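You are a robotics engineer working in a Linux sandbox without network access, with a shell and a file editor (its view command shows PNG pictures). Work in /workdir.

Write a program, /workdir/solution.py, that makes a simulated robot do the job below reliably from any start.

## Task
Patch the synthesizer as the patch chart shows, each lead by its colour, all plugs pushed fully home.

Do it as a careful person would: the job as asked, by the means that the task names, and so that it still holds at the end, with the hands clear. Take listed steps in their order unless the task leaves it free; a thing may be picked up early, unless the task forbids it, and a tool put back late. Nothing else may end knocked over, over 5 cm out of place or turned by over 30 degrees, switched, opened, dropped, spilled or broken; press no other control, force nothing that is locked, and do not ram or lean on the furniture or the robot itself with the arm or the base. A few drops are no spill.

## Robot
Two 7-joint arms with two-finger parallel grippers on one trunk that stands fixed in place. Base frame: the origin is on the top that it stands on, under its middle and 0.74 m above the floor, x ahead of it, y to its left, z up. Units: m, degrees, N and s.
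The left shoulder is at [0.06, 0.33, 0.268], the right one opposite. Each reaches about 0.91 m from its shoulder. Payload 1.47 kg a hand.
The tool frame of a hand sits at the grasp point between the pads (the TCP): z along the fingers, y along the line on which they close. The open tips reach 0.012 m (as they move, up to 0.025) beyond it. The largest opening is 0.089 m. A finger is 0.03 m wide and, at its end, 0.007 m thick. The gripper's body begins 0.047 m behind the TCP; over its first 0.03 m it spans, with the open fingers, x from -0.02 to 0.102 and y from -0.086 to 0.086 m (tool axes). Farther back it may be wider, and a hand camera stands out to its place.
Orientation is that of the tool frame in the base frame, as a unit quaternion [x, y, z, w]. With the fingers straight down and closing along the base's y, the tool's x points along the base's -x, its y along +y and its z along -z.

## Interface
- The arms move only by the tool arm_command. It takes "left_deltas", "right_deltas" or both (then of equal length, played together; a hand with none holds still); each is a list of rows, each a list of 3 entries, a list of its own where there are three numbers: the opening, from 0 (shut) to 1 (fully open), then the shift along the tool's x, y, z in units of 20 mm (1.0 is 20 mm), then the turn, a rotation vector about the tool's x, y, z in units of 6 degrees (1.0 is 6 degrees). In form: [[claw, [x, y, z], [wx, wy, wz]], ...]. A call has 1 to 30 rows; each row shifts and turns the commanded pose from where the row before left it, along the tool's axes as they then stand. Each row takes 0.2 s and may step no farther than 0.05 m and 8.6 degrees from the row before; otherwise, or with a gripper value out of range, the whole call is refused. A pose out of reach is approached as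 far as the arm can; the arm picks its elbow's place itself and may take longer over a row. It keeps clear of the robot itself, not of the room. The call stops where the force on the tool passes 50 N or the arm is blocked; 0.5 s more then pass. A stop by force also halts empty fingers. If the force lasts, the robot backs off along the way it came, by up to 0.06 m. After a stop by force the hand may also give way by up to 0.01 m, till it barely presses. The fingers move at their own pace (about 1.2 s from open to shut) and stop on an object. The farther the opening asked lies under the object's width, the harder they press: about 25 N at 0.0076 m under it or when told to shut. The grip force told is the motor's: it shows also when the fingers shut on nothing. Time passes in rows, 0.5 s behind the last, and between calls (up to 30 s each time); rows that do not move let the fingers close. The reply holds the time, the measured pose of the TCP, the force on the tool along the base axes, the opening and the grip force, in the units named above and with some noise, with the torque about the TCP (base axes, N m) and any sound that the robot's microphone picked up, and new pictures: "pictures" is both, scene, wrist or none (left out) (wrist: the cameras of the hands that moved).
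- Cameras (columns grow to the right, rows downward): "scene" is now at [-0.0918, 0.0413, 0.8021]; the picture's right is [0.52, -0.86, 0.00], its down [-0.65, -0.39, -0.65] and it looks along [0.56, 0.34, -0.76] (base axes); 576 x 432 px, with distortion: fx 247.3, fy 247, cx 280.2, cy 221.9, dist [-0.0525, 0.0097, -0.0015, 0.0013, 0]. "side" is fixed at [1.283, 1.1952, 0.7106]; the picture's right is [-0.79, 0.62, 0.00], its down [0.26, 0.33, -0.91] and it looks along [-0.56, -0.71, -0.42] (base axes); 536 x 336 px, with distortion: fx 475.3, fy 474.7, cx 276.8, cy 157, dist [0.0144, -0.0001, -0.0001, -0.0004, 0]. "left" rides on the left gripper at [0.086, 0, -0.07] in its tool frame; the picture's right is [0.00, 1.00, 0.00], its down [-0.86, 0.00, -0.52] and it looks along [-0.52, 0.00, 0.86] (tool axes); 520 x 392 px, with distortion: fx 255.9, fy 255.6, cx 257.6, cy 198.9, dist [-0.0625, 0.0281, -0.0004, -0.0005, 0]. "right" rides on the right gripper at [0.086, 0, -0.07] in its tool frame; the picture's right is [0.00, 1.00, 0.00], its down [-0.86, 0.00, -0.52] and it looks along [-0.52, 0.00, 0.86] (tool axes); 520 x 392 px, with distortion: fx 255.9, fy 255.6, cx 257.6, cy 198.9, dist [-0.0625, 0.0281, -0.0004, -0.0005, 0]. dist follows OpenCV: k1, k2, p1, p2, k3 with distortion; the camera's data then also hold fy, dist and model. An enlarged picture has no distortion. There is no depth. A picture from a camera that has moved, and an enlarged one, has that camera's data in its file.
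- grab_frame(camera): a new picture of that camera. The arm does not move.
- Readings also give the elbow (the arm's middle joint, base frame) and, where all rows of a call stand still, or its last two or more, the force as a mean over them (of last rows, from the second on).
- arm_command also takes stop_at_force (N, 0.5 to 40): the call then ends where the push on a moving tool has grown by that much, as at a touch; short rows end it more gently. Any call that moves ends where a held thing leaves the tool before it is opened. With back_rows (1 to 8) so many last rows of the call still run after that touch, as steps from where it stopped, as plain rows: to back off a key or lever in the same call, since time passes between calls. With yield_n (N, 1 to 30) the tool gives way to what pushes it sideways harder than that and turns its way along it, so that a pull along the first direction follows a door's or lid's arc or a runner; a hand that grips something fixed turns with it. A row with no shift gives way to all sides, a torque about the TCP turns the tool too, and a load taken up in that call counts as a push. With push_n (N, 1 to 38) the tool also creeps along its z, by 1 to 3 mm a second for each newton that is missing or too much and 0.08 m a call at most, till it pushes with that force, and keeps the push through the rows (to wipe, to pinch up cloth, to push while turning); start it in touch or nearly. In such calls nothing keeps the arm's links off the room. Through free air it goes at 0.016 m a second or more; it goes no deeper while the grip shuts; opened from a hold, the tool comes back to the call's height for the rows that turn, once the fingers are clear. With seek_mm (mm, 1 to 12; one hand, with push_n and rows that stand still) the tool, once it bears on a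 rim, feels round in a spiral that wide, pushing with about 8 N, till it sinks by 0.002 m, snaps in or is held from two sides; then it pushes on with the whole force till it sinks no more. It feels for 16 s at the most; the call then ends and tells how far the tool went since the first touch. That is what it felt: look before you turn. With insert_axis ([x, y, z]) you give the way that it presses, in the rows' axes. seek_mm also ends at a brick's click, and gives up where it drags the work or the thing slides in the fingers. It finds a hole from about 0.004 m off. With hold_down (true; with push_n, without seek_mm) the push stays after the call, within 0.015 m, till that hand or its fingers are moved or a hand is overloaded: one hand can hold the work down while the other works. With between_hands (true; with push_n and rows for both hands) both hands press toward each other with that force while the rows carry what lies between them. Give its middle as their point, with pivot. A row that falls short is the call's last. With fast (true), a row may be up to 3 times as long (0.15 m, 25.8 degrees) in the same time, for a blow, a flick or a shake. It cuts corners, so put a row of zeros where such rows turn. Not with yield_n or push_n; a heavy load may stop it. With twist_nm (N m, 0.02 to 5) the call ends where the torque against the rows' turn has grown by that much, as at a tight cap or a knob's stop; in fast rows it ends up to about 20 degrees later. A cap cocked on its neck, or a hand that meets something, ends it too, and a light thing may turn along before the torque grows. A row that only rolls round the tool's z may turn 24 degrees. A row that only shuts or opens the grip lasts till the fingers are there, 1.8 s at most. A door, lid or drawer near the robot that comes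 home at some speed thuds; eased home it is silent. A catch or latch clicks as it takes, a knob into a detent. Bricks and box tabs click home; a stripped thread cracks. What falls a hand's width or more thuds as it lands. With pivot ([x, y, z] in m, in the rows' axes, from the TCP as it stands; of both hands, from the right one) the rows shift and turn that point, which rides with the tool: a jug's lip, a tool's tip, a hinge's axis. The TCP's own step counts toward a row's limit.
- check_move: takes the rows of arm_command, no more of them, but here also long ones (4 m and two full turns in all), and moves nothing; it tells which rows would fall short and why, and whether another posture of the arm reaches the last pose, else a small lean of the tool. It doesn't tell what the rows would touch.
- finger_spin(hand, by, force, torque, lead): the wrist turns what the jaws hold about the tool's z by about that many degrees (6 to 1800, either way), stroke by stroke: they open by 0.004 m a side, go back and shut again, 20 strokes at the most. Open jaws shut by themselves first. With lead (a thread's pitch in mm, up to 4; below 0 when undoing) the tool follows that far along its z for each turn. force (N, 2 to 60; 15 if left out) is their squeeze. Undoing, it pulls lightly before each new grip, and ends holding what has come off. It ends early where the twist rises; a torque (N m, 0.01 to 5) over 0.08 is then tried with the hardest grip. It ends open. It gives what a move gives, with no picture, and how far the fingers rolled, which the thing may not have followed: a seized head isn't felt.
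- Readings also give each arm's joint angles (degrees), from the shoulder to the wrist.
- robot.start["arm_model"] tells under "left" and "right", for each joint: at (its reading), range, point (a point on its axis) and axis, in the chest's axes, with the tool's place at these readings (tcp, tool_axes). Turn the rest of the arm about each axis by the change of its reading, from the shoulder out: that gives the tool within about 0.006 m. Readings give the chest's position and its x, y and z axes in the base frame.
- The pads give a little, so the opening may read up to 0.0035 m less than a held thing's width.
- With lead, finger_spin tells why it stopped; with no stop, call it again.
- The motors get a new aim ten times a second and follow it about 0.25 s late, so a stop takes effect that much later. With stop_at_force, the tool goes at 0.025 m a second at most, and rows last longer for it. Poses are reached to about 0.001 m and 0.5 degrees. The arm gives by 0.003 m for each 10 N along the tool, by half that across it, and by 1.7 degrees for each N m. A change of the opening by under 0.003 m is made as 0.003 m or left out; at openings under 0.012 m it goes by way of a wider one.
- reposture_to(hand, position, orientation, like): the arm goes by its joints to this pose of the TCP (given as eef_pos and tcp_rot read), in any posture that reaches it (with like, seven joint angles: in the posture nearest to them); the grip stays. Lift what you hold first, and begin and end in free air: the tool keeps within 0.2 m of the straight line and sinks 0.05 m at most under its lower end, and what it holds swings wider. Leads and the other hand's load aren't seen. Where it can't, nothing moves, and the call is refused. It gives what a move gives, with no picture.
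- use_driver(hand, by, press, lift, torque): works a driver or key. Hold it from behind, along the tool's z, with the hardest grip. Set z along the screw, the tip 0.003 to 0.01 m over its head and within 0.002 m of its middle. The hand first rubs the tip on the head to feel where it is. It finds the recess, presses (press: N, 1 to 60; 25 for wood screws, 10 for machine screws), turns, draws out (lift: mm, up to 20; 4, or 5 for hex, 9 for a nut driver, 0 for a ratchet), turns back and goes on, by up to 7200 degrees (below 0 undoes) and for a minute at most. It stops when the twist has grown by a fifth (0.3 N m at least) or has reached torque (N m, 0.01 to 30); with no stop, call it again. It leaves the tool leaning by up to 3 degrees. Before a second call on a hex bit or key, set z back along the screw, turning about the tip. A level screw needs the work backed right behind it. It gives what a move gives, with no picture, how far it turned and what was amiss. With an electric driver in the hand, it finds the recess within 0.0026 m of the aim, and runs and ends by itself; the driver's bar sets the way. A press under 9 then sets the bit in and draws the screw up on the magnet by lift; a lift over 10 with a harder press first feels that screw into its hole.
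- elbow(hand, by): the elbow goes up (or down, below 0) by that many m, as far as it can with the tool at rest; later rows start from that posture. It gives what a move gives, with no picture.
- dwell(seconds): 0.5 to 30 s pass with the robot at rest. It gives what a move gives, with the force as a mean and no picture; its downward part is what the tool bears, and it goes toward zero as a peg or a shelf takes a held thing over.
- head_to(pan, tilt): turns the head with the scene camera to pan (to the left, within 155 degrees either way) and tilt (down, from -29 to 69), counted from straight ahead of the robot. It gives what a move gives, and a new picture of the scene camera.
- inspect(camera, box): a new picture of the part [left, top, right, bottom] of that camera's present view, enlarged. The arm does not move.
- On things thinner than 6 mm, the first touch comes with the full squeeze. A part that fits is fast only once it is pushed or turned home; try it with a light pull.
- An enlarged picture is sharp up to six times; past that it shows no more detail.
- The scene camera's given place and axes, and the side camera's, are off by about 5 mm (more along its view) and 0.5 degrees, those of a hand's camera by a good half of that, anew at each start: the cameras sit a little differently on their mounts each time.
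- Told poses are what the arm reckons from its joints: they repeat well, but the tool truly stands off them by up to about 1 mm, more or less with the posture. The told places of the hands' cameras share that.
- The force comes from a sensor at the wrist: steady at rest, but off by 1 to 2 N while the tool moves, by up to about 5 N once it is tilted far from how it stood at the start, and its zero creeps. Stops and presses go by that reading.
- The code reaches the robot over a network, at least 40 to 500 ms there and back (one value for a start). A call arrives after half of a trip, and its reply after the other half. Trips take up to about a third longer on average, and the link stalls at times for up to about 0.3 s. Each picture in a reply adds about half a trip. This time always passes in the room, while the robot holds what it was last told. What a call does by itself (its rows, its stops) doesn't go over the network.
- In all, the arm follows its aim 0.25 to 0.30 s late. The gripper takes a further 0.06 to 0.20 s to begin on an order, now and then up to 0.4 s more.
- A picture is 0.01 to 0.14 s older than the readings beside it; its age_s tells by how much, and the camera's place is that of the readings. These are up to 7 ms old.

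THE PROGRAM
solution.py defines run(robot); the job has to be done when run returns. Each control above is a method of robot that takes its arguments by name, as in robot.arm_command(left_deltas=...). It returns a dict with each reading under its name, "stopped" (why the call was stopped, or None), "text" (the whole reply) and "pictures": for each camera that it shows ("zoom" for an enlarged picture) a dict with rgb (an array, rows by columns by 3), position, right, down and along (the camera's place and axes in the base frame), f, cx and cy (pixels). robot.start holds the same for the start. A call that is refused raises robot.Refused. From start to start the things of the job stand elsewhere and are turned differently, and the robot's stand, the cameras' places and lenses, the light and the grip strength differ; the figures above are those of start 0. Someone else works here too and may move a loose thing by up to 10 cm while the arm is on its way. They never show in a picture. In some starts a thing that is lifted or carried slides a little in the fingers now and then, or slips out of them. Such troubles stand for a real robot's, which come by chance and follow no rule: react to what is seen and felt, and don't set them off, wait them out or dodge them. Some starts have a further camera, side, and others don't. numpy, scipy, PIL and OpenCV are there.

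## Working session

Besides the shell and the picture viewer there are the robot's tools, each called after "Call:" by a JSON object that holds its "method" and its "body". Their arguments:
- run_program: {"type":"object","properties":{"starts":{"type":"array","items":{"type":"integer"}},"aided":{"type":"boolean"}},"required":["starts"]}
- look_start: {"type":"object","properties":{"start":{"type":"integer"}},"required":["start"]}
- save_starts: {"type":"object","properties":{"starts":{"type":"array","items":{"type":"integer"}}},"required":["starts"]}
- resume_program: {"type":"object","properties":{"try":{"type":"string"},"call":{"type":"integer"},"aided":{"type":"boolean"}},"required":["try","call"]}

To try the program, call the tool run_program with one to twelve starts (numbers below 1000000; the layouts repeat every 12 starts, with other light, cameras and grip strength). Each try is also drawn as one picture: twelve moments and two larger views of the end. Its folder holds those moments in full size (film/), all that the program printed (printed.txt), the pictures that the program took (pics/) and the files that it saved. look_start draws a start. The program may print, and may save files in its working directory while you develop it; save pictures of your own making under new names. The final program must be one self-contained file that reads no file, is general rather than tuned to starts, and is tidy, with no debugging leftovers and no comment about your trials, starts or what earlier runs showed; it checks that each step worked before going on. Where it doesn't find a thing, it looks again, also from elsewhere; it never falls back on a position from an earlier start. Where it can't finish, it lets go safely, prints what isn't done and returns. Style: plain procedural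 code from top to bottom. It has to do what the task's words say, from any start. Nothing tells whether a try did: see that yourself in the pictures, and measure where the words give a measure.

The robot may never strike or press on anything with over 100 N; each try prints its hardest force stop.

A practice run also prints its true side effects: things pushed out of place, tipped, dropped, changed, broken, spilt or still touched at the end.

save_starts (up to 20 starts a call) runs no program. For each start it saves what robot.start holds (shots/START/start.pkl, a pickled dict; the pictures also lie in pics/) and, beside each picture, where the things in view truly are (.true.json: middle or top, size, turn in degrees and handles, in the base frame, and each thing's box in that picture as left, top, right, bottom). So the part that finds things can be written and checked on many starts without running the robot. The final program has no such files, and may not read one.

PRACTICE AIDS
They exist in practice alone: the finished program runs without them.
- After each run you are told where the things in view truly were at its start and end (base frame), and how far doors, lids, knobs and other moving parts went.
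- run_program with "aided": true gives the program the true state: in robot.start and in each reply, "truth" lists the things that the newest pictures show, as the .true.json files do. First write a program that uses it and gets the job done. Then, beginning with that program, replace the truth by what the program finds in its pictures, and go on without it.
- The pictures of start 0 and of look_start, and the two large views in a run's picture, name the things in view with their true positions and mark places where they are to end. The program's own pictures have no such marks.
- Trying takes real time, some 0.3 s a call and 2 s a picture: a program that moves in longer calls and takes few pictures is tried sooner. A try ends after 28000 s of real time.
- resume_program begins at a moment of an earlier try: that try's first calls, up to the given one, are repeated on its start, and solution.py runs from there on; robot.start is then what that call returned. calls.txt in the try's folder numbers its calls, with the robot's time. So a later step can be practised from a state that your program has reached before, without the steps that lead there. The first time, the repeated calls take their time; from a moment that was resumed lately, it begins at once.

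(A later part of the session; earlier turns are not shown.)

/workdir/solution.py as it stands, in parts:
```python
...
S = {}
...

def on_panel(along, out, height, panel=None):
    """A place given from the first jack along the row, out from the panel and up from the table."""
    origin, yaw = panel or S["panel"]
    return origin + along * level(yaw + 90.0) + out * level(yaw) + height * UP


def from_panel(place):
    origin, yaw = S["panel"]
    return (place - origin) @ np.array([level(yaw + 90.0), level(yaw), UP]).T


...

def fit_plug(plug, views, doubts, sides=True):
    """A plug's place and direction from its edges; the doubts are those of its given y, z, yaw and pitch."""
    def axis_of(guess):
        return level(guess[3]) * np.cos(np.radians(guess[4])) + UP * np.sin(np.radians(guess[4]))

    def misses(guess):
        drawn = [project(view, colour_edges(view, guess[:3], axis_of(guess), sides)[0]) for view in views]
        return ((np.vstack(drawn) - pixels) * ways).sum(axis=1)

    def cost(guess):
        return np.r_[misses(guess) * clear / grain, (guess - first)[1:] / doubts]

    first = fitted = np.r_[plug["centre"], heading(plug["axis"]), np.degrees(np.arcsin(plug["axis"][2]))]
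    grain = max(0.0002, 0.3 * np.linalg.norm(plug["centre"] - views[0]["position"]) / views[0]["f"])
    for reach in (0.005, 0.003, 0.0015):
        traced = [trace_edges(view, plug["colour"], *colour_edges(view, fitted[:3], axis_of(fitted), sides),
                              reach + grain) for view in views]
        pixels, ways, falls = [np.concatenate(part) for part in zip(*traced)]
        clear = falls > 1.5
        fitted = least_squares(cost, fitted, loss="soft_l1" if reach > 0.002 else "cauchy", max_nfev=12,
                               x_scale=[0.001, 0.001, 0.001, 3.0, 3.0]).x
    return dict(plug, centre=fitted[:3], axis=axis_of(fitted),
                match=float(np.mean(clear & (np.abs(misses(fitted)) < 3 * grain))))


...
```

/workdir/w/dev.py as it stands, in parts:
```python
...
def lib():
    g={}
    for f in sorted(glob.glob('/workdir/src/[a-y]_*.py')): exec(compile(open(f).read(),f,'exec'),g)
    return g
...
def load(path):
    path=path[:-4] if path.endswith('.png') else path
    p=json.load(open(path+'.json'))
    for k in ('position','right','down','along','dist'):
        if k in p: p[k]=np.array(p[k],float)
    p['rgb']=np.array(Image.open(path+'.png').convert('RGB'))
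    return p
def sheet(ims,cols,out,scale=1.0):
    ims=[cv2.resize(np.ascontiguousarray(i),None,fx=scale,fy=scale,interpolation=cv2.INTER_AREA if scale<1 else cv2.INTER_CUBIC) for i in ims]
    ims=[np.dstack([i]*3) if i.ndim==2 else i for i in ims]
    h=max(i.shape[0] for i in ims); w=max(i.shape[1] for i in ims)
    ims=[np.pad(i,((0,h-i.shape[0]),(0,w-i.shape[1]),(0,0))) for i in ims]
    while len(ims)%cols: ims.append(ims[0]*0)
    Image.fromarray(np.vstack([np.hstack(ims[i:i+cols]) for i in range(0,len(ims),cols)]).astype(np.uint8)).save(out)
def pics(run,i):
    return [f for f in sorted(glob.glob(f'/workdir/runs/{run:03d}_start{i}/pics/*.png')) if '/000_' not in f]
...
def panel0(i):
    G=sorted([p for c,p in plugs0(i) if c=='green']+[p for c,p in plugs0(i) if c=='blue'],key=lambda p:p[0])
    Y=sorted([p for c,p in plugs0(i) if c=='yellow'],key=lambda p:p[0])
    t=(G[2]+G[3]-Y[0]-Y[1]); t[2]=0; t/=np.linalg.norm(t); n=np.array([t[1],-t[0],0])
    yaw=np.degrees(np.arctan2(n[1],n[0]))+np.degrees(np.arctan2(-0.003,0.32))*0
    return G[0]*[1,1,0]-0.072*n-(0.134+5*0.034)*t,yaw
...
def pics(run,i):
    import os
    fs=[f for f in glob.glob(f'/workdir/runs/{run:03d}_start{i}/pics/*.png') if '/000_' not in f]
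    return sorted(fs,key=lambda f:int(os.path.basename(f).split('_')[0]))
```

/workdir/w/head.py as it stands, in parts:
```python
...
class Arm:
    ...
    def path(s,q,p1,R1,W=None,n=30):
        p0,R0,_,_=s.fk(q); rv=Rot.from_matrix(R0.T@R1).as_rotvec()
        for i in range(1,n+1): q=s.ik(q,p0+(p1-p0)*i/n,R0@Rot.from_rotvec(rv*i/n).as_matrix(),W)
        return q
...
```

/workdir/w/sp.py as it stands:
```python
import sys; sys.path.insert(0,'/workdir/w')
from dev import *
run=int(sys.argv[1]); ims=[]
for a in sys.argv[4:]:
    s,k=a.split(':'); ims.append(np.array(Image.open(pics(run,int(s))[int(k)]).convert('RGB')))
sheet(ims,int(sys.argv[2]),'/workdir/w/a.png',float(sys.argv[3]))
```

Call:
{"method": "run_program", "body": {"starts": [400008,410017,420026,430035,440044,450053,460062,470071,480080,490089,500098,510107]}}

```text
start 400008: the program ran to its end; ended at 1841 s after 1121 calls; force stops 0; side effects: none; picture: runs/043_start400008/film.png
truly, at the start (base frame, m): red patch lead middle [0.441, 0.655, 0.003]; red patch plug middle [0.497, 0.558, 0.007], turned -8.0 degrees; red patch plug middle [0.464, 0.545, 0.007], turned -150.0 degrees; yellow patch lead middle [0.617, -0.027, 0.015]; yellow patch plug middle [0.638, -0.137, 0.019], turned -7.0 degrees; yellow patch plug middle [0.602, -0.138, 0.019], turned -167.0 degrees; blue patch lead middle [0.612, 0.293, 0.015]; blue patch plug middle [0.632, 0.183, 0.019], turned -14.0 degrees; blue patch plug middle [0.596, 0.182, 0.019], turned -145.0 degrees; green patch lead middle [0.536, 0.292, 0.015]; green patch plug middle [0.557, 0.181, 0.019], turned -13.0 degrees; green patch plug middle [0.521, 0.18, 0.019], turned -160.0 degrees; orange patch lead middle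 [0.2, 0.58, 0.003]; orange patch plug middle [0.239, 0.475, 0.007], turned 2.0 degrees; purple patch lead middle [0.542, -0.028, 0.015]; purple patch plug middle [0.563, -0.139, 0.019], turned -7.0 degrees
truly, at the end (base frame, m): red patch lead middle [0.563, -0.076, 0.031]; red patch plug middle [0.458, -0.125, 0.048], turned 94.0 degrees; red patch plug middle [0.457, -0.057, 0.048], turned -64.0 degrees; yellow patch lead middle [0.542, 0.031, 0.036]; yellow patch plug middle [0.457, -0.091, 0.048], turned 96.0 degrees; yellow patch plug middle [0.453, 0.147, 0.048], turned -90.0 degrees; blue patch lead middle [0.563, -0.003, 0.028]; blue patch plug middle [0.456, -0.023, 0.048], turned -93.0 degrees; blue patch plug middle [0.455, 0.011, 0.048], turned -92.0 degrees; green patch lead middle [0.551, 0.068, 0.035]; green patch plug middle [0.455, 0.045, 0.048], turned 91.0 degrees; green patch plug middle [0.453, 0.113, 0.048], turned 95.0 degrees; orange patch lead middle [0.558, 0.15, 0.037]; orange patch plug middle [0.454, 0.079, 0.048], turned 88.0 degrees; orange patch plug middle [0.451, 0.215, 0.048], turned 91.0 degrees; purple patch lead middle [0.554, 0.218, 0.036]
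All leads are patched and every plug is home.

start 410017: the program ran to its end; ended at 1416 s after 1116 calls; force stops 0; side effects: none; picture: runs/043_start410017/film.png
truly, at the start (base frame, m): red patch lead middle [0.369, 0.52, 0.003]; red patch plug middle [0.444, 0.437, 0.007], turned 4.0 degrees; red patch plug middle [0.414, 0.418, 0.007], turned -138.0 degrees; yellow patch lead middle [0.613, -0.108, 0.015]; yellow patch plug middle [0.64, -0.217, 0.019], turned -4.0 degrees; yellow patch plug middle [0.604, -0.219, 0.019], turned -164.0 degrees; blue patch lead middle [0.588, 0.212, 0.015]; blue patch plug middle [0.615, 0.102, 0.019], turned -11.0 degrees; blue patch plug middle [0.579, 0.1, 0.019], turned -142.0 degrees; green patch lead middle [0.513, 0.206, 0.015]; green patch plug middle [0.54, 0.096, 0.019], turned -9.0 degrees; green patch plug middle [0.504, 0.094, 0.019], turned -157.0 degrees; orange patch lead middle [0.187, 0.472, 0.003]; orange patch plug middle [0.236, 0.371, 0.007], turned 8.0 degrees; orange patch plug middle [0.202, 0.361, 0.007], turned -152.0 degrees; purple patch lead middle [0.538, -0.114, 0.015]
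truly, at the end (base frame, m): red patch lead middle [0.561, -0.158, 0.031]; red patch plug middle [0.459, -0.215, 0.048], turned 96.0 degrees; red patch plug middle [0.454, -0.148, 0.048], turned 93.0 degrees; yellow patch lead middle [0.533, -0.056, 0.036]; yellow patch plug middle [0.457, -0.181, 0.048], turned 98.0 degrees; yellow patch plug middle [0.438, 0.056, 0.048], turned 95.0 degrees; blue patch lead middle [0.558, -0.086, 0.029]; blue patch plug middle [0.451, -0.114, 0.048], turned -128.0 degrees; blue patch plug middle [0.449, -0.08, 0.048], turned 118.0 degrees; green patch lead middle [0.547, -0.013, 0.03]; green patch plug middle [0.446, -0.046, 0.048], turned 97.0 degrees; green patch plug middle [0.441, 0.022, 0.048], turned -86.0 degrees; orange patch lead middle [0.543, 0.063, 0.036]; orange patch plug middle [0.443, -0.012, 0.048], turned -86.0 degrees; orange patch plug middle [0.433, 0.124, 0.048], turned -85.0 degrees; purple patch lead middle [0.523, 0.116, 0.033]
All leads are patched and every plug is home.

start 420026: the program ran to its end; ended at 1291 s after 1112 calls; force stops 0; side effects: none; picture: runs/043_start420026/film.png
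truly, at the start (base frame, m): red patch lead middle [0.396, 0.498, 0.003]; red patch plug middle [0.449, 0.399, 0.007], turned -10.0 degrees; red patch plug middle [0.415, 0.387, 0.007], turned -153.0 degrees; yellow patch lead middle [0.61, -0.153, 0.015]; yellow patch plug middle [0.625, -0.264, 0.019], turned -10.0 degrees; yellow patch plug middle [0.589, -0.263, 0.019], turned -170.0 degrees; blue patch lead middle [0.62, 0.167, 0.015]; blue patch plug middle [0.635, 0.056, 0.019], turned -17.0 degrees; blue patch plug middle [0.599, 0.057, 0.019], turned -148.0 degrees; green patch lead middle [0.545, 0.169, 0.015]; green patch plug middle [0.56, 0.058, 0.019], turned -16.0 degrees; green patch plug middle [0.524, 0.059, 0.019], turned -163.0 degrees; orange patch lead middle [0.23, 0.513, 0.003]; orange patch plug middle [0.23, 0.401, 0.007], turned -18.0 degrees; orange patch plug middle [0.195, 0.407, 0.007], turned -177.0 degrees; purple patch lead middle [0.535, -0.151, 0.015]
truly, at the end (base frame, m): red patch lead middle [0.552, -0.193, 0.033]; red patch plug middle [0.446, -0.244, 0.048], turned 88.0 degrees; red patch plug middle [0.448, -0.176, 0.048], turned 88.0 degrees; yellow patch lead middle [0.537, -0.094, 0.032]; yellow patch plug middle [0.447, -0.209, 0.048], turned 91.0 degrees; yellow patch plug middle [0.454, 0.028, 0.048], turned 97.0 degrees; blue patch lead middle [0.557, -0.125, 0.026]; blue patch plug middle [0.449, -0.142, 0.048], turned -131.0 degrees; blue patch plug middle [0.45, -0.108, 0.048], turned 92.0 degrees; green patch lead middle [0.546, -0.074, 0.045]; green patch plug middle [0.451, -0.074, 0.048], turned -92.0 degrees; green patch plug middle [0.453, -0.006, 0.048], turned -92.0 degrees; orange patch lead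 middle [0.56, 0.025, 0.038]; orange patch plug middle [0.452, -0.04, 0.048], turned -91.0 degrees; orange patch plug middle [0.456, 0.096, 0.048], turned -92.0 degrees; purple patch lead middle [0.551, 0.076, 0.034]
All leads are patched and every plug is home.

start 430035: the program ran to its end; ended at 1651 s after 1104 calls; force stops 0; side effects: none; picture: runs/043_start430035/film.png
truly, at the start (base frame, m): red patch lead middle [0.433, 0.657, 0.003]; red patch plug middle [0.475, 0.553, 0.007], turned -16.0 degrees; red patch plug middle [0.44, 0.545, 0.007], turned -158.0 degrees; yellow patch lead middle [0.612, -0.03, 0.015]; yellow patch plug middle [0.624, -0.142, 0.019], turned -11.0 degrees; yellow patch plug middle [0.588, -0.14, 0.019], turned -172.0 degrees; blue patch lead middle [0.63, 0.29, 0.015]; blue patch plug middle [0.642, 0.178, 0.019], turned -18.0 degrees; blue patch plug middle [0.606, 0.18, 0.019], turned -150.0 degrees; green patch lead middle [0.555, 0.294, 0.015]; green patch plug middle [0.567, 0.182, 0.019], turned -17.0 degrees; green patch plug middle [0.531, 0.184, 0.019], turned -164.0 degrees; orange patch lead middle [0.222, 0.636, 0.003]; orange patch plug middle [0.276, 0.538, 0.007], turned 11.0 degrees; orange patch plug middle [0.242, 0.526, 0.007], turned -148.0 degrees; purple patch lead middle [0.537, -0.026, 0.015]
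truly, at the end (base frame, m): red patch lead middle [0.554, -0.073, 0.033]; red patch plug middle [0.445, -0.116, 0.048], turned 88.0 degrees; red patch plug middle [0.449, -0.048, 0.048], turned 85.0 degrees; yellow patch lead middle [0.54, 0.032, 0.035]; yellow patch plug middle [0.447, -0.082, 0.048], turned 94.0 degrees; yellow patch plug middle [0.461, 0.155, 0.048], turned -95.0 degrees; blue patch lead middle [0.56, -0.001, 0.028]; blue patch plug middle [0.452, -0.014, 0.048], turned 91.0 degrees; blue patch plug middle [0.453, 0.02, 0.048], turned 89.0 degrees; green patch lead middle [0.564, 0.078, 0.028]; green patch plug middle [0.455, 0.054, 0.048], turned 172.0 degrees; green patch plug middle [0.459, 0.122, 0.048], turned -97.0 degrees; orange patch lead middle [0.566, 0.15, 0.034]; orange patch plug middle [0.457, 0.088, 0.048], turned 71.0 degrees; orange patch plug middle [0.465, 0.223, 0.048], turned -95.0 degrees; purple patch lead middle [0.549, 0.221, 0.03]
All leads are patched and every plug is home.

start 440044: the program ran to its end; ended at 1312 s after 1125 calls; force stops 0; side effects: none; picture: runs/043_start440044/film.png
truly, at the start (base frame, m): red patch lead middle [0.525, 0.478, 0.003]; red patch plug middle [0.49, 0.372, 0.007], turned -56.0 degrees; red patch plug middle [0.458, 0.388, 0.007], turned 161.0 degrees; yellow patch lead middle [0.614, -0.195, 0.015]; yellow patch plug middle [0.637, -0.304, 0.019], turned -6.0 degrees; yellow patch plug middle [0.601, -0.306, 0.019], turned -166.0 degrees; blue patch lead middle [0.601, 0.126, 0.015]; blue patch plug middle [0.624, 0.015, 0.019], turned -13.0 degrees; blue patch plug middle [0.588, 0.014, 0.019], turned -144.0 degrees; green patch lead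 middle [0.526, 0.123, 0.015]; green patch plug middle [0.549, 0.012, 0.019], turned -12.0 degrees; green patch plug middle [0.513, 0.011, 0.019], turned -159.0 degrees; orange patch lead middle [0.371, 0.464, 0.003]; orange patch plug middle [0.341, 0.356, 0.007], turned -34.0 degrees; orange patch plug middle [0.308, 0.371, 0.007], turned 167.0 degrees; purple patch lead middle [0.539, -0.198, 0.015]
truly, at the end (base frame, m): red patch lead middle [0.559, -0.242, 0.032]; red patch plug middle [0.455, -0.297, 0.048], turned 93.0 degrees; red patch plug middle [0.453, -0.229, 0.048], turned -85.0 degrees; yellow patch lead middle [0.536, -0.14, 0.036]; yellow patch plug middle [0.454, -0.263, 0.048], turned 100.0 degrees; yellow patch plug middle [0.446, -0.025, 0.048], turned -89.0 degrees; blue patch lead middle [0.559, -0.166, 0.029]; blue patch plug middle [0.453, -0.195, 0.048], turned 98.0 degrees; blue patch plug middle [0.451, -0.161, 0.048], turned 105.0 degrees; green patch lead middle [0.555, -0.097, 0.029]; green patch plug middle [0.449, -0.127, 0.048], turned 101.0 degrees; green patch plug middle [0.447, -0.059, 0.048], turned -89.0 degrees; orange patch lead middle [0.551, -0.021, 0.034]; orange patch plug middle [0.448, -0.093, 0.048], turned 89.0 degrees; orange patch plug middle [0.443, 0.043, 0.048], turned -89.0 degrees; purple patch lead middle [0.551, 0.042, 0.029]
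All leads are patched and every plug is home.

start 450053: the program ran to its end; ended at 1710 s after 1194 calls; force stops 0; side effects: none; picture: runs/043_start450053/film.png
truly, at the start (base frame, m): red patch lead middle [0.466, 0.69, 0.003]; red patch plug middle [0.475, 0.578, 0.007], turned -24.0 degrees; red patch plug middle [0.439, 0.581, 0.007], turned -177.0 degrees; yellow patch lead middle [0.595, -0.026, 0.015]; yellow patch plug middle [0.611, -0.137, 0.019], turned -9.0 degrees; yellow patch plug middle [0.575, -0.136, 0.019], turned -170.0 degrees; blue patch lead middle [0.602, 0.295, 0.015]; blue patch plug middle [0.618, 0.183, 0.019], turned -17.0 degrees; blue patch plug middle [0.582, 0.184, 0.019], turned -148.0 degrees; green patch lead middle [0.527, 0.296, 0.015]; green patch plug middle [0.543, 0.185, 0.019], turned -15.0 degrees; green patch plug middle [0.507, 0.186, 0.019], turned -162.0 degrees; orange patch lead middle [0.218, 0.63, 0.003]; orange patch plug middle [0.271, 0.531, 0.007], turned 10.0 degrees; purple patch lead middle [0.52, -0.024, 0.015]; purple patch plug middle [0.536, -0.135, 0.019], turned -9.0 degrees
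truly, at the end (base frame, m): red patch lead middle [0.538, -0.07, 0.032]; red patch plug middle [0.432, -0.117, 0.048], turned 90.0 degrees; red patch plug middle [0.433, -0.049, 0.048], turned 88.0 degrees; yellow patch lead middle [0.521, 0.034, 0.035]; yellow patch plug middle [0.432, -0.083, 0.048], turned 91.0 degrees; yellow patch plug middle [0.437, 0.154, 0.048], turned -93.0 degrees; blue patch lead middle [0.542, 0.005, 0.027]; blue patch plug middle [0.434, -0.015, 0.048], turned 95.0 degrees; blue patch plug middle [0.434, 0.019, 0.048], turned -94.0 degrees; green patch lead middle [0.534, 0.107, 0.03]; green patch plug middle [0.435, 0.053, 0.048], turned 91.0 degrees; green patch plug middle [0.436, 0.12, 0.048], turned 91.0 degrees; orange patch lead middle [0.543, 0.152, 0.035]; orange patch plug middle [0.436, 0.087, 0.048], turned 88.0 degrees; orange patch plug middle [0.439, 0.222, 0.048], turned -92.0 degrees; purple patch lead middle [0.546, 0.214, 0.03]
Setback: the fingers do not get down to the green plug.
Setback: the fingers do not get down to the green plug.
All leads are patched and every plug is home.

start 460062: the program ran to its end; ended at 1461 s after 1141 calls; force stops 0; side effects: none; picture: runs/043_start460062/film.png
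truly, at the start (base frame, m): red patch lead middle [0.468, 0.65, 0.003]; red patch plug middle [0.501, 0.542, 0.007], turned -21.0 degrees; red patch plug middle [0.465, 0.537, 0.007], turned -164.0 degrees; yellow patch lead middle [0.602, -0.012, 0.015]; yellow patch plug middle [0.621, -0.123, 0.019], turned -8.0 degrees; yellow patch plug middle [0.585, -0.123, 0.019], turned -168.0 degrees; blue patch lead middle [0.599, 0.308, 0.015]; blue patch plug middle [0.618, 0.197, 0.019], turned -15.0 degrees; blue patch plug middle [0.582, 0.197, 0.019], turned -146.0 degrees; green patch lead middle [0.524, 0.307, 0.015]; green patch plug middle [0.543, 0.196, 0.019], turned -13.0 degrees; green patch plug middle [0.508, 0.196, 0.019], turned -161.0 degrees; orange patch lead middle [0.268, 0.627, 0.003]; orange patch plug middle [0.293, 0.517, 0.007], turned -5.0 degrees; orange patch plug middle [0.258, 0.515, 0.007], turned -164.0 degrees; purple patch lead middle [0.527, -0.013, 0.015]
truly, at the end (base frame, m): red patch lead middle [0.546, -0.057, 0.033]; red patch plug middle [0.441, -0.109, 0.048], turned 91.0 degrees; red patch plug middle [0.441, -0.041, 0.048], turned -88.0 degrees; yellow patch lead middle [0.527, 0.045, 0.036]; yellow patch plug middle [0.441, -0.075, 0.048], turned 93.0 degrees; yellow patch plug middle [0.44, 0.163, 0.048], turned 91.0 degrees; blue patch lead middle [0.548, 0.015, 0.029]; blue patch plug middle [0.44, -0.007, 0.048], turned -92.0 degrees; blue patch plug middle [0.44, 0.027, 0.048], turned 92.0 degrees; green patch lead middle [0.547, 0.087, 0.029]; green patch plug middle [0.44, 0.061, 0.048], turned -114.0 degrees; green patch plug middle [0.44, 0.129, 0.048], turned -91.0 degrees; orange patch lead middle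 [0.546, 0.162, 0.04]; orange patch plug middle [0.44, 0.095, 0.048], turned -89.0 degrees; orange patch plug middle [0.439, 0.231, 0.048], turned -91.0 degrees; purple patch lead middle [0.537, 0.225, 0.033]
All leads are patched and every plug is home.

start 470071: the program ran to its end; ended at 1526 s after 1147 calls; force stops 0; side effects: none; picture: runs/043_start470071/film.png
truly, at the start (base frame, m): red patch lead middle [0.416, 0.591, 0.005]; red patch plug middle [0.433, 0.479, 0.007], turned -180.0 degrees; red patch plug middle [0.399, 0.481, 0.007], turned 177.0 degrees; yellow patch lead middle [0.609, -0.14, 0.015]; yellow patch plug middle [0.627, -0.251, 0.019], turned -8.0 degrees; yellow patch plug middle [0.591, -0.251, 0.019], turned -169.0 degrees; blue patch lead middle [0.611, 0.18, 0.015]; blue patch plug middle [0.628, 0.069, 0.019], turned -15.0 degrees; blue patch plug middle [0.592, 0.069, 0.019], turned -147.0 degrees; green patch lead middle [0.536, 0.18, 0.015]; green patch plug middle [0.553, 0.069, 0.019], turned -14.0 degrees; green patch plug middle [0.517, 0.069, 0.019], turned -161.0 degrees; orange patch lead middle [0.369, 0.511, 0.003]; orange patch plug middle [0.349, 0.401, 0.007], turned -32.0 degrees; orange patch plug middle [0.314, 0.412, 0.007], turned -61.0 degrees; purple patch lead middle [0.534, -0.14, 0.015]
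truly, at the end (base frame, m): red patch lead middle [0.554, -0.189, 0.031]; red patch plug middle [0.447, -0.235, 0.048], turned 90.0 degrees; red patch plug middle [0.448, -0.167, 0.048], turned -89.0 degrees; yellow patch lead middle [0.534, -0.082, 0.036]; yellow patch plug middle [0.447, -0.201, 0.048], turned 96.0 degrees; yellow patch plug middle [0.448, 0.037, 0.048], turned -94.0 degrees; blue patch lead middle [0.556, -0.114, 0.029]; blue patch plug middle [0.448, -0.133, 0.048], turned -93.0 degrees; blue patch plug middle [0.448, -0.099, 0.048], turned 128.0 degrees; green patch lead middle [0.556, -0.04, 0.029]; green patch plug middle [0.449, -0.065, 0.048], turned -98.0 degrees; green patch plug middle [0.448, 0.003, 0.048], turned -91.0 degrees; orange patch lead middle [0.555, 0.035, 0.039]; orange patch plug middle [0.448, -0.031, 0.048], turned -76.0 degrees; orange patch plug middle [0.449, 0.105, 0.048], turned -90.0 degrees; purple patch lead middle [0.542, 0.088, 0.033]
All leads are patched and every plug is home.

start 480080: the program ran to its end; ended at 1667 s after 1149 calls; force stops 0; side effects: none; picture: runs/043_start480080/film.png
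truly, at the start (base frame, m): red patch lead middle [0.465, 0.664, 0.003]; red patch plug middle [0.445, 0.554, 0.007], turned -49.0 degrees; red patch plug middle [0.411, 0.566, 0.007], turned 169.0 degrees; yellow patch lead middle [0.593, 0.001, 0.015]; yellow patch plug middle [0.612, -0.11, 0.019], turned -8.0 degrees; yellow patch plug middle [0.576, -0.11, 0.019], turned -168.0 degrees; blue patch lead middle [0.593, 0.321, 0.015]; blue patch plug middle [0.612, 0.21, 0.019], turned -15.0 degrees; blue patch plug middle [0.576, 0.21, 0.019], turned -146.0 degrees; green patch lead middle [0.518, 0.321, 0.015]; green patch plug middle [0.536, 0.21, 0.019], turned -14.0 degrees; green patch plug middle [0.501, 0.21, 0.019], turned -161.0 degrees; orange patch lead middle [0.283, 0.603, 0.003]; orange patch plug middle [0.278, 0.491, 0.007], turned -21.0 degrees; orange patch plug middle [0.243, 0.498, 0.007], turned -180.0 degrees; purple patch lead middle [0.518, 0.001, 0.015]
truly, at the end (base frame, m): red patch lead middle [0.538, -0.046, 0.032]; red patch plug middle [0.432, -0.095, 0.048], turned 91.0 degrees; red patch plug middle [0.432, -0.027, 0.048], turned 89.0 degrees; yellow patch lead middle [0.518, 0.059, 0.037]; yellow patch plug middle [0.432, -0.06, 0.048], turned 94.0 degrees; yellow patch plug middle [0.432, 0.177, 0.048], turned -91.0 degrees; blue patch lead middle [0.54, 0.029, 0.029]; blue patch plug middle [0.432, 0.007, 0.048], turned 156.0 degrees; blue patch plug middle [0.432, 0.041, 0.048], turned -95.0 degrees; green patch lead middle [0.539, 0.101, 0.03]; green patch plug middle [0.432, 0.075, 0.048], turned -107.0 degrees; green patch plug middle [0.432, 0.143, 0.048], turned -91.0 degrees; orange patch lead middle [0.538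, 0.176, 0.037]; orange patch plug middle [0.432, 0.109, 0.048], turned 92.0 degrees; orange patch plug middle [0.432, 0.245, 0.048], turned -91.0 degrees; purple patch lead middle [0.527, 0.236, 0.032]
Setback: the fingers do not get down to the green plug.
All leads are patched and every plug is home.

start 490089: the program ran to its end; ended at 1812 s after 1147 calls; force stops 0; side effects: none; picture: runs/043_start490089/film.png
truly, at the start (base frame, m): red patch lead middle [0.482, 0.686, 0.003]; red patch plug middle [0.49, 0.574, 0.007], turned -33.0 degrees; red patch plug middle [0.454, 0.577, 0.007], turned -177.0 degrees; yellow patch lead middle [0.617, -0.014, 0.015]; yellow patch plug middle [0.631, -0.126, 0.019], turned -10.0 degrees; yellow patch plug middle [0.595, -0.124, 0.019], turned -171.0 degrees; blue patch lead middle [0.63, 0.306, 0.015]; blue patch plug middle [0.644, 0.194, 0.019], turned -18.0 degrees; blue patch plug middle [0.608, 0.196, 0.019], turned -149.0 degrees; green patch lead middle [0.555, 0.309, 0.015]; green patch plug middle [0.569, 0.197, 0.019], turned -16.0 degrees; green patch plug middle [0.533, 0.199, 0.019], turned -163.0 degrees; orange patch lead middle [0.25, 0.605, 0.003]; orange patch plug middle [0.261, 0.493, 0.007], turned -12.0 degrees; orange patch plug middle [0.225, 0.495, 0.007], turned -171.0 degrees; purple patch lead middle [0.542, -0.011, 0.015]
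truly, at the end (base frame, m): red patch lead middle [0.56, -0.06, 0.031]; red patch plug middle [0.452, -0.103, 0.048], turned 89.0 degrees; red patch plug middle [0.455, -0.035, 0.048], turned -91.0 degrees; yellow patch lead middle [0.544, 0.048, 0.037]; yellow patch plug middle [0.453, -0.068, 0.048], turned 91.0 degrees; yellow patch plug middle [0.463, 0.169, 0.048], turned 88.0 degrees; blue patch lead middle [0.565, 0.015, 0.029]; blue patch plug middle [0.456, -0.001, 0.048], turned -94.0 degrees; blue patch plug middle [0.457, 0.033, 0.048], turned -97.0 degrees; green patch lead middle [0.559, 0.087, 0.036]; green patch plug middle [0.459, 0.067, 0.048], turned 88.0 degrees; green patch plug middle [0.462, 0.135, 0.048], turned -130.0 degrees; orange patch lead middle [0.554, 0.162, 0.032]; orange patch plug middle [0.465, 0.237, 0.048], turned -93.0 degrees; orange patch plug middle [0.46, 0.101, 0.048], turned -92.0 degrees; purple patch lead middle [0.572, 0.225, 0.029]
All leads are patched and every plug is home.

start 500098: the program ran to its end; ended at 1590 s after 1144 calls; force stops 0; side effects: none; picture: runs/043_start500098/film.png
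truly, at the start (base frame, m): red patch lead middle [0.423, 0.474, 0.003]; red patch plug middle [0.462, 0.369, 0.007], turned -18.0 degrees; red patch plug middle [0.427, 0.362, 0.007], turned -160.0 degrees; yellow patch lead middle [0.621, -0.2, 0.015]; yellow patch plug middle [0.637, -0.311, 0.019], turned -10.0 degrees; yellow patch plug middle [0.601, -0.31, 0.019], turned -170.0 degrees; blue patch lead middle [0.63, 0.121, 0.015]; blue patch plug middle [0.645, 0.009, 0.019], turned -17.0 degrees; blue patch plug middle [0.609, 0.01, 0.019], turned -148.0 degrees; green patch lead middle [0.555, 0.122, 0.015]; green patch plug middle [0.57, 0.011, 0.019], turned -15.0 degrees; green patch plug middle [0.534, 0.012, 0.019], turned -163.0 degrees; orange patch lead middle [0.308, 0.387, 0.003]; orange patch plug middle [0.3, 0.275, 0.007], turned -22.0 degrees; orange patch plug middle [0.265, 0.284, 0.007], turned 179.0 degrees; purple patch lead middle [0.546, -0.198, 0.015]
truly, at the end (base frame, m): red patch lead middle [0.554, -0.258, 0.033]; red patch plug middle [0.457, -0.291, 0.048], turned 89.0 degrees; red patch plug middle [0.459, -0.223, 0.048], turned -91.0 degrees; yellow patch lead middle [0.548, -0.14, 0.037]; yellow patch plug middle [0.458, -0.257, 0.048], turned 92.0 degrees; yellow patch plug middle [0.465, -0.019, 0.048], turned -96.0 degrees; blue patch lead middle [0.568, -0.172, 0.028]; blue patch plug middle [0.46, -0.189, 0.048], turned 90.0 degrees; blue patch plug middle [0.461, -0.155, 0.048], turned -94.0 degrees; green patch lead middle [0.56, -0.089, 0.03]; green patch plug middle [0.462, -0.121, 0.048], turned -106.0 degrees; green patch plug middle [0.464, -0.053, 0.048], turned -92.0 degrees; orange patch lead middle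 [0.57, -0.022, 0.034]; orange patch plug middle [0.463, -0.087, 0.048], turned -86.0 degrees; orange patch plug middle [0.466, 0.049, 0.048], turned -93.0 degrees; purple patch lead middle [0.571, 0.03, 0.031]
All leads are patched and every plug is home.

start 510107: the program ran to its end; ended at 1285 s after 1134 calls; force stops 0; side effects: none; picture: runs/043_start510107/film.png
truly, at the start (base frame, m): red patch lead middle [0.45, 0.545, 0.003]; red patch plug middle [0.467, 0.434, 0.007], turned -29.0 degrees; red patch plug middle [0.431, 0.435, 0.007], turned -172.0 degrees; yellow patch lead middle [0.612, -0.136, 0.015]; yellow patch plug middle [0.63, -0.247, 0.019], turned -8.0 degrees; yellow patch plug middle [0.594, -0.247, 0.019], turned -169.0 degrees; blue patch lead middle [0.613, 0.185, 0.015]; blue patch plug middle [0.631, 0.073, 0.019], turned -15.0 degrees; blue patch plug middle [0.595, 0.073, 0.019], turned -146.0 degrees; green patch lead middle [0.538, 0.185, 0.015]; green patch plug middle [0.556, 0.073, 0.019], turned -14.0 degrees; green patch plug middle [0.52, 0.074, 0.019], turned -161.0 degrees; orange patch lead middle [0.204, 0.523, 0.003]; orange patch plug middle [0.272, 0.433, 0.007], turned 19.0 degrees; orange patch plug middle [0.24, 0.417, 0.007], turned -140.0 degrees; purple patch lead middle [0.537, -0.136, 0.015]
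truly, at the end (base frame, m): red patch lead middle [0.558, -0.191, 0.03]; red patch plug middle [0.45, -0.231, 0.048], turned 93.0 degrees; red patch plug middle [0.45, -0.163, 0.048], turned -88.0 degrees; yellow patch lead middle [0.536, -0.078, 0.031]; yellow patch plug middle [0.45, -0.197, 0.048], turned 92.0 degrees; yellow patch plug middle [0.451, 0.041, 0.048], turned 105.0 degrees; blue patch lead middle [0.558, -0.112, 0.027]; blue patch plug middle [0.451, -0.129, 0.048], turned -92.0 degrees; blue patch plug middle [0.451, -0.095, 0.048], turned -104.0 degrees; green patch lead middle [0.553, -0.034, 0.033]; green patch plug middle [0.451, -0.061, 0.048], turned -91.0 degrees; green patch plug middle [0.451, 0.007, 0.048], turned -90.0 degrees; orange patch lead middle [0.557, 0.039, 0.038]; orange patch plug middle [0.451, -0.027, 0.048], turned -90.0 degrees; orange patch plug middle [0.451, 0.109, 0.048], turned -90.0 degrees; purple patch lead middle [0.544, 0.092, 0.033]
All leads are patched and every plug is home.
```

```bash
cd /workdir && cmp solution.py w/final_v3.py && cmp solution.py runs/043_start400008/solution.py && echo "tested file is in place"; cat > w/t68.py <<'E'
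import sys; sys.path.insert(0,'w')
from dev import *
D={400008:"r458,-125 r457,-57 y457,-91 y453,147 b456,-23 b455,11 g455,45 g453,113 o454,79 o451,215",
410017:"r459,-215 r454,-148 y457,-181 y438,56 b451,-114 b449,-80 g446,-46 g441,22 o443,-12 o433,124",
420026:"r446,-244 r448,-176 y447,-209 y454,28 b449,-142 b450,-108 g451,-74 g453,-6 o452,-40 o456,96",
430035:"r445,-116 r449,-48 y447,-82 y461,155 b452,-14 b453,20 g455,54 g459,122 o457,88 o465,223",
440044:"r455,-297 r453,-229 y454,-263 y446,-25 b453,-195 b451,-161 g449,-127 g447,-59 o448,-93 o443,43",
450053:"r432,-117 r433,-49 y432,-83 y437,154 b434,-15 b434,19 g435,53 g436,120 o436,87 o439,222",
460062:"r441,-109 r441,-41 y441,-75 y440,163 b440,-7 b440,27 g440,61 g440,129 o440,95 o439,231",
470071:"r447,-235 r448,-167 y447,-201 y448,37 b448,-133 b448,-99 g449,-65 g448,3 o448,-31 o449,105",
480080:"r432,-95 r432,-27 y432,-60 y432,177 b432,7 b432,41 g432,75 g432,143 o432,109 o432,245",
490089:"r452,-103 r455,-35 y453,-68 y463,169 b456,-1 b457,33 g459,67 g462,135 o465,237 o460,101",
500098:"r457,-291 r459,-223 y458,-257 y465,-19 b460,-189 b461,-155 g462,-121 g464,-53 o463,-87 o466,49",
510107:"r450,-231 r450,-163 y450,-197 y451,41 b451,-129 b451,-95 g451,-61 g451,7 o451,-27 o451,109"}
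g=lib(); g['log']=lambda *a: None; S=g['S']; ims=[]
for st,s in D.items():
    S['panel']=panel0(st); out=[]; P=pics(43,st)
    for t in s.split():
        x,y=map(float,t[1:].split(',')); a,o,_=g['from_panel'](np.array([x,y,48.])/1e3)
        out.append((round(a/0.034),t[0],o*1e3-4))
    out.sort(); m={}
    for jack,c in ((9,'purple'),(10,'orange'),(11,'purple')):
        z=load(P[-23+2*jack]); b,o=g['on_panel'](jack*0.034,0.0155,0.048),g['level'](S['panel'][1])
        p=max((g['fit_plug']({'colour':c,'centre':b+k*o,'axis':o},[z],(1.0,0.00005,5.0,0.1)) for k in (-0.003,0,0.007,0.014)),key=lambda p:p['match']); m[jack]=(p['centre']-b)@o*1e3
    print(st,' '.join('%s%d'%(c,j+1) for j,c,_ in out),'| proud %.1f..%.1f mm'%(min(o for *_,o in out),max(o for *_,o in out)),'| purple vs orange %.1f %.1f'%(m[9]-m[10],m[11]-m[10]))
    ims.append(load(P[-4])['rgb'])
for st in (450053,480080):
    P=pics(43,st); k=''.join(f.split('_')[-1][0] for f in P); i=k.index('lzlzs') if 'lzlzs' in k else k.index('rzrzs'); print(st,i,k[:70])
    ims+=[load(P[i+2])['rgb'],load(P[i+3])['rgb']]
sheet(ims,4,'w/a.png',0.65)
E
python3 w/t68.py
```

```text
tested file is in place
400008 r1 y2 r3 b4 b5 g6 o7 g8 y9 o11 | proud -1.3..-0.4 mm | purple vs orange -0.1 0.1
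410017 r1 y2 r3 b4 b5 g6 o7 g8 y9 o11 | proud -1.0..-0.3 mm | purple vs orange -0.0 0.5
420026 r1 y2 r3 b4 b5 g6 o7 g8 y9 o11 | proud -1.1..-0.5 mm | purple vs orange 0.1 0.0
430035 r1 y2 r3 b4 b5 g6 o7 g8 y9 o11 | proud -1.0..0.2 mm | purple vs orange -0.4 -0.1
440044 r1 y2 r3 b4 b5 g6 o7 g8 y9 o11 | proud -2.5..-0.3 mm | purple vs orange -0.3 0.1
450053 r1 y2 r3 b4 b5 g6 o7 g8 y9 o11 | proud -1.5..-0.4 mm | purple vs orange 0.2 -0.0
460062 r1 y2 r3 b4 b5 g6 o7 g8 y9 o11 | proud -1.9..-0.3 mm | purple vs orange -0.8 -0.9
470071 r1 y2 r3 b4 b5 g6 o7 g8 y9 o11 | proud -1.2..0.4 mm | purple vs orange -0.1 0.7
480080 r1 y2 r3 b4 b5 g6 o7 g8 y9 o11 | proud -1.0..0.1 mm | purple vs orange -0.6 -1.8
490089 r1 y2 r3 b4 b5 g6 o7 g8 y9 o11 | proud -1.5..-0.3 mm | purple vs orange 0.8 0.4
500098 r1 y2 r3 b4 b5 g6 o7 g8 y9 o11 | proud -1.4..-0.2 mm | purple vs orange -0.2 -0.2
510107 r1 y2 r3 b4 b5 g6 o7 g8 y9 o11 | proud -1.3..-0.4 mm | purple vs orange -0.0 -0.3
450053 21 lzzzszlszszzzlrlzlzzllzlzszzzlrlzlzszzzlrlzlzszzzlrlllllszzzlrlzlzzllz
480080 22 lzzzszlrszszzzlrlzlzzllzlzszzzlrlzlzszzzlrlzlzzllzlzszzzlrlzlzzllzlzsz
```

View /workdir/w/a.png

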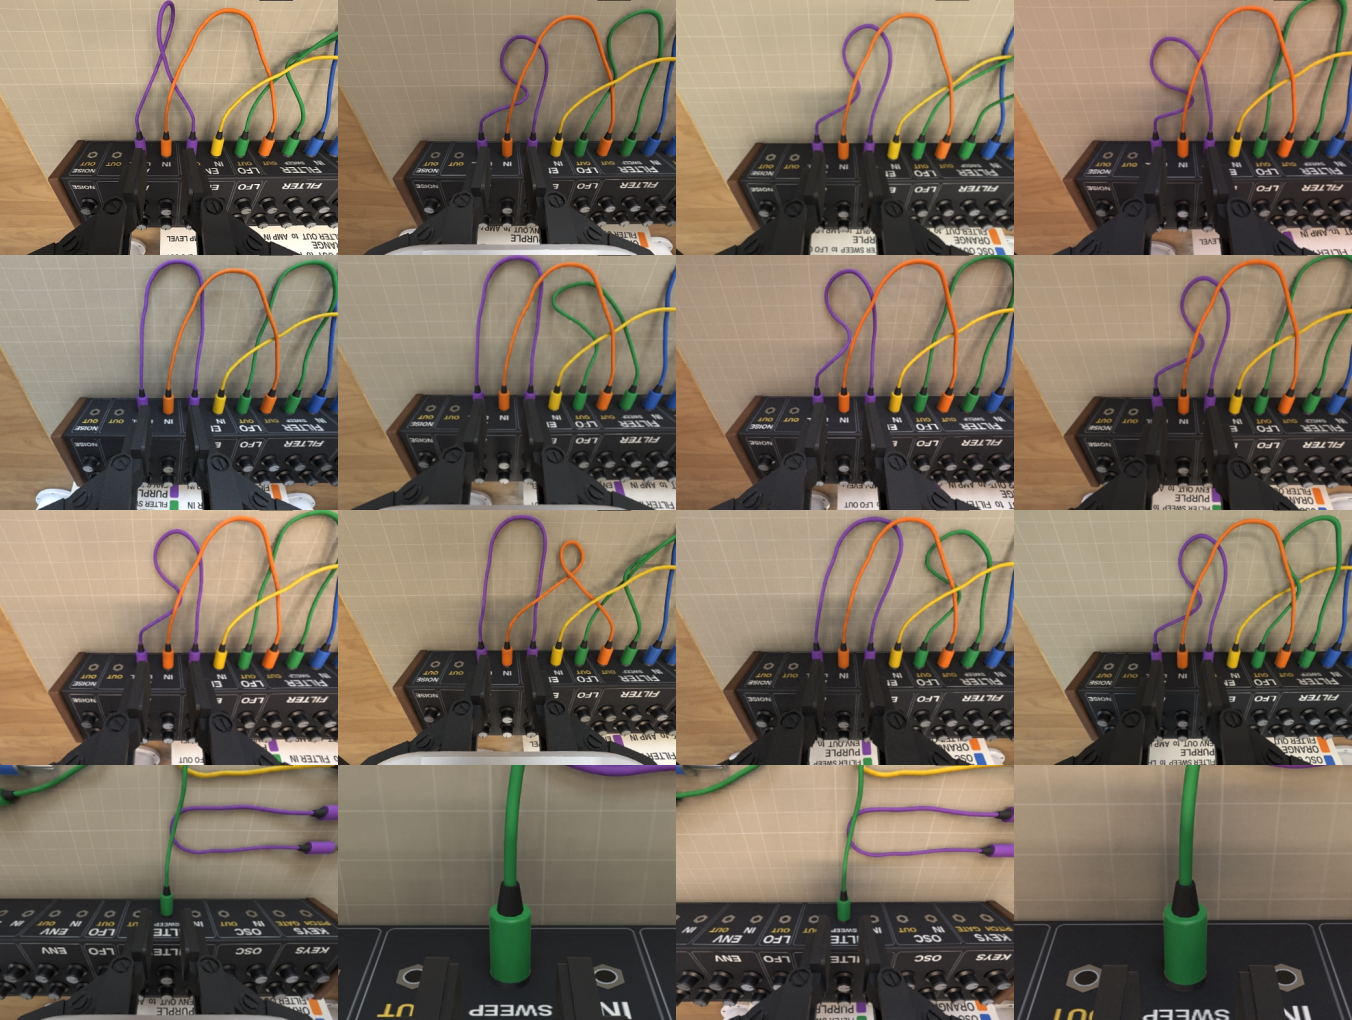

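```bash
cd /workdir && python3 w/sp.py 43 4 0.7 450053:33 450053:34 480080:34 480080:35; cmp solution.py w/final_v3.py && echo "final file unchanged"
```

```text
final file unchanged
```

View /workdir/w/a.png

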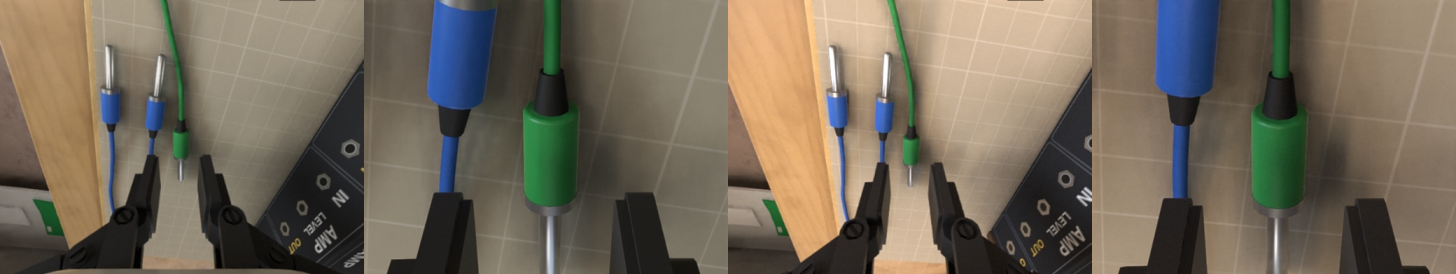

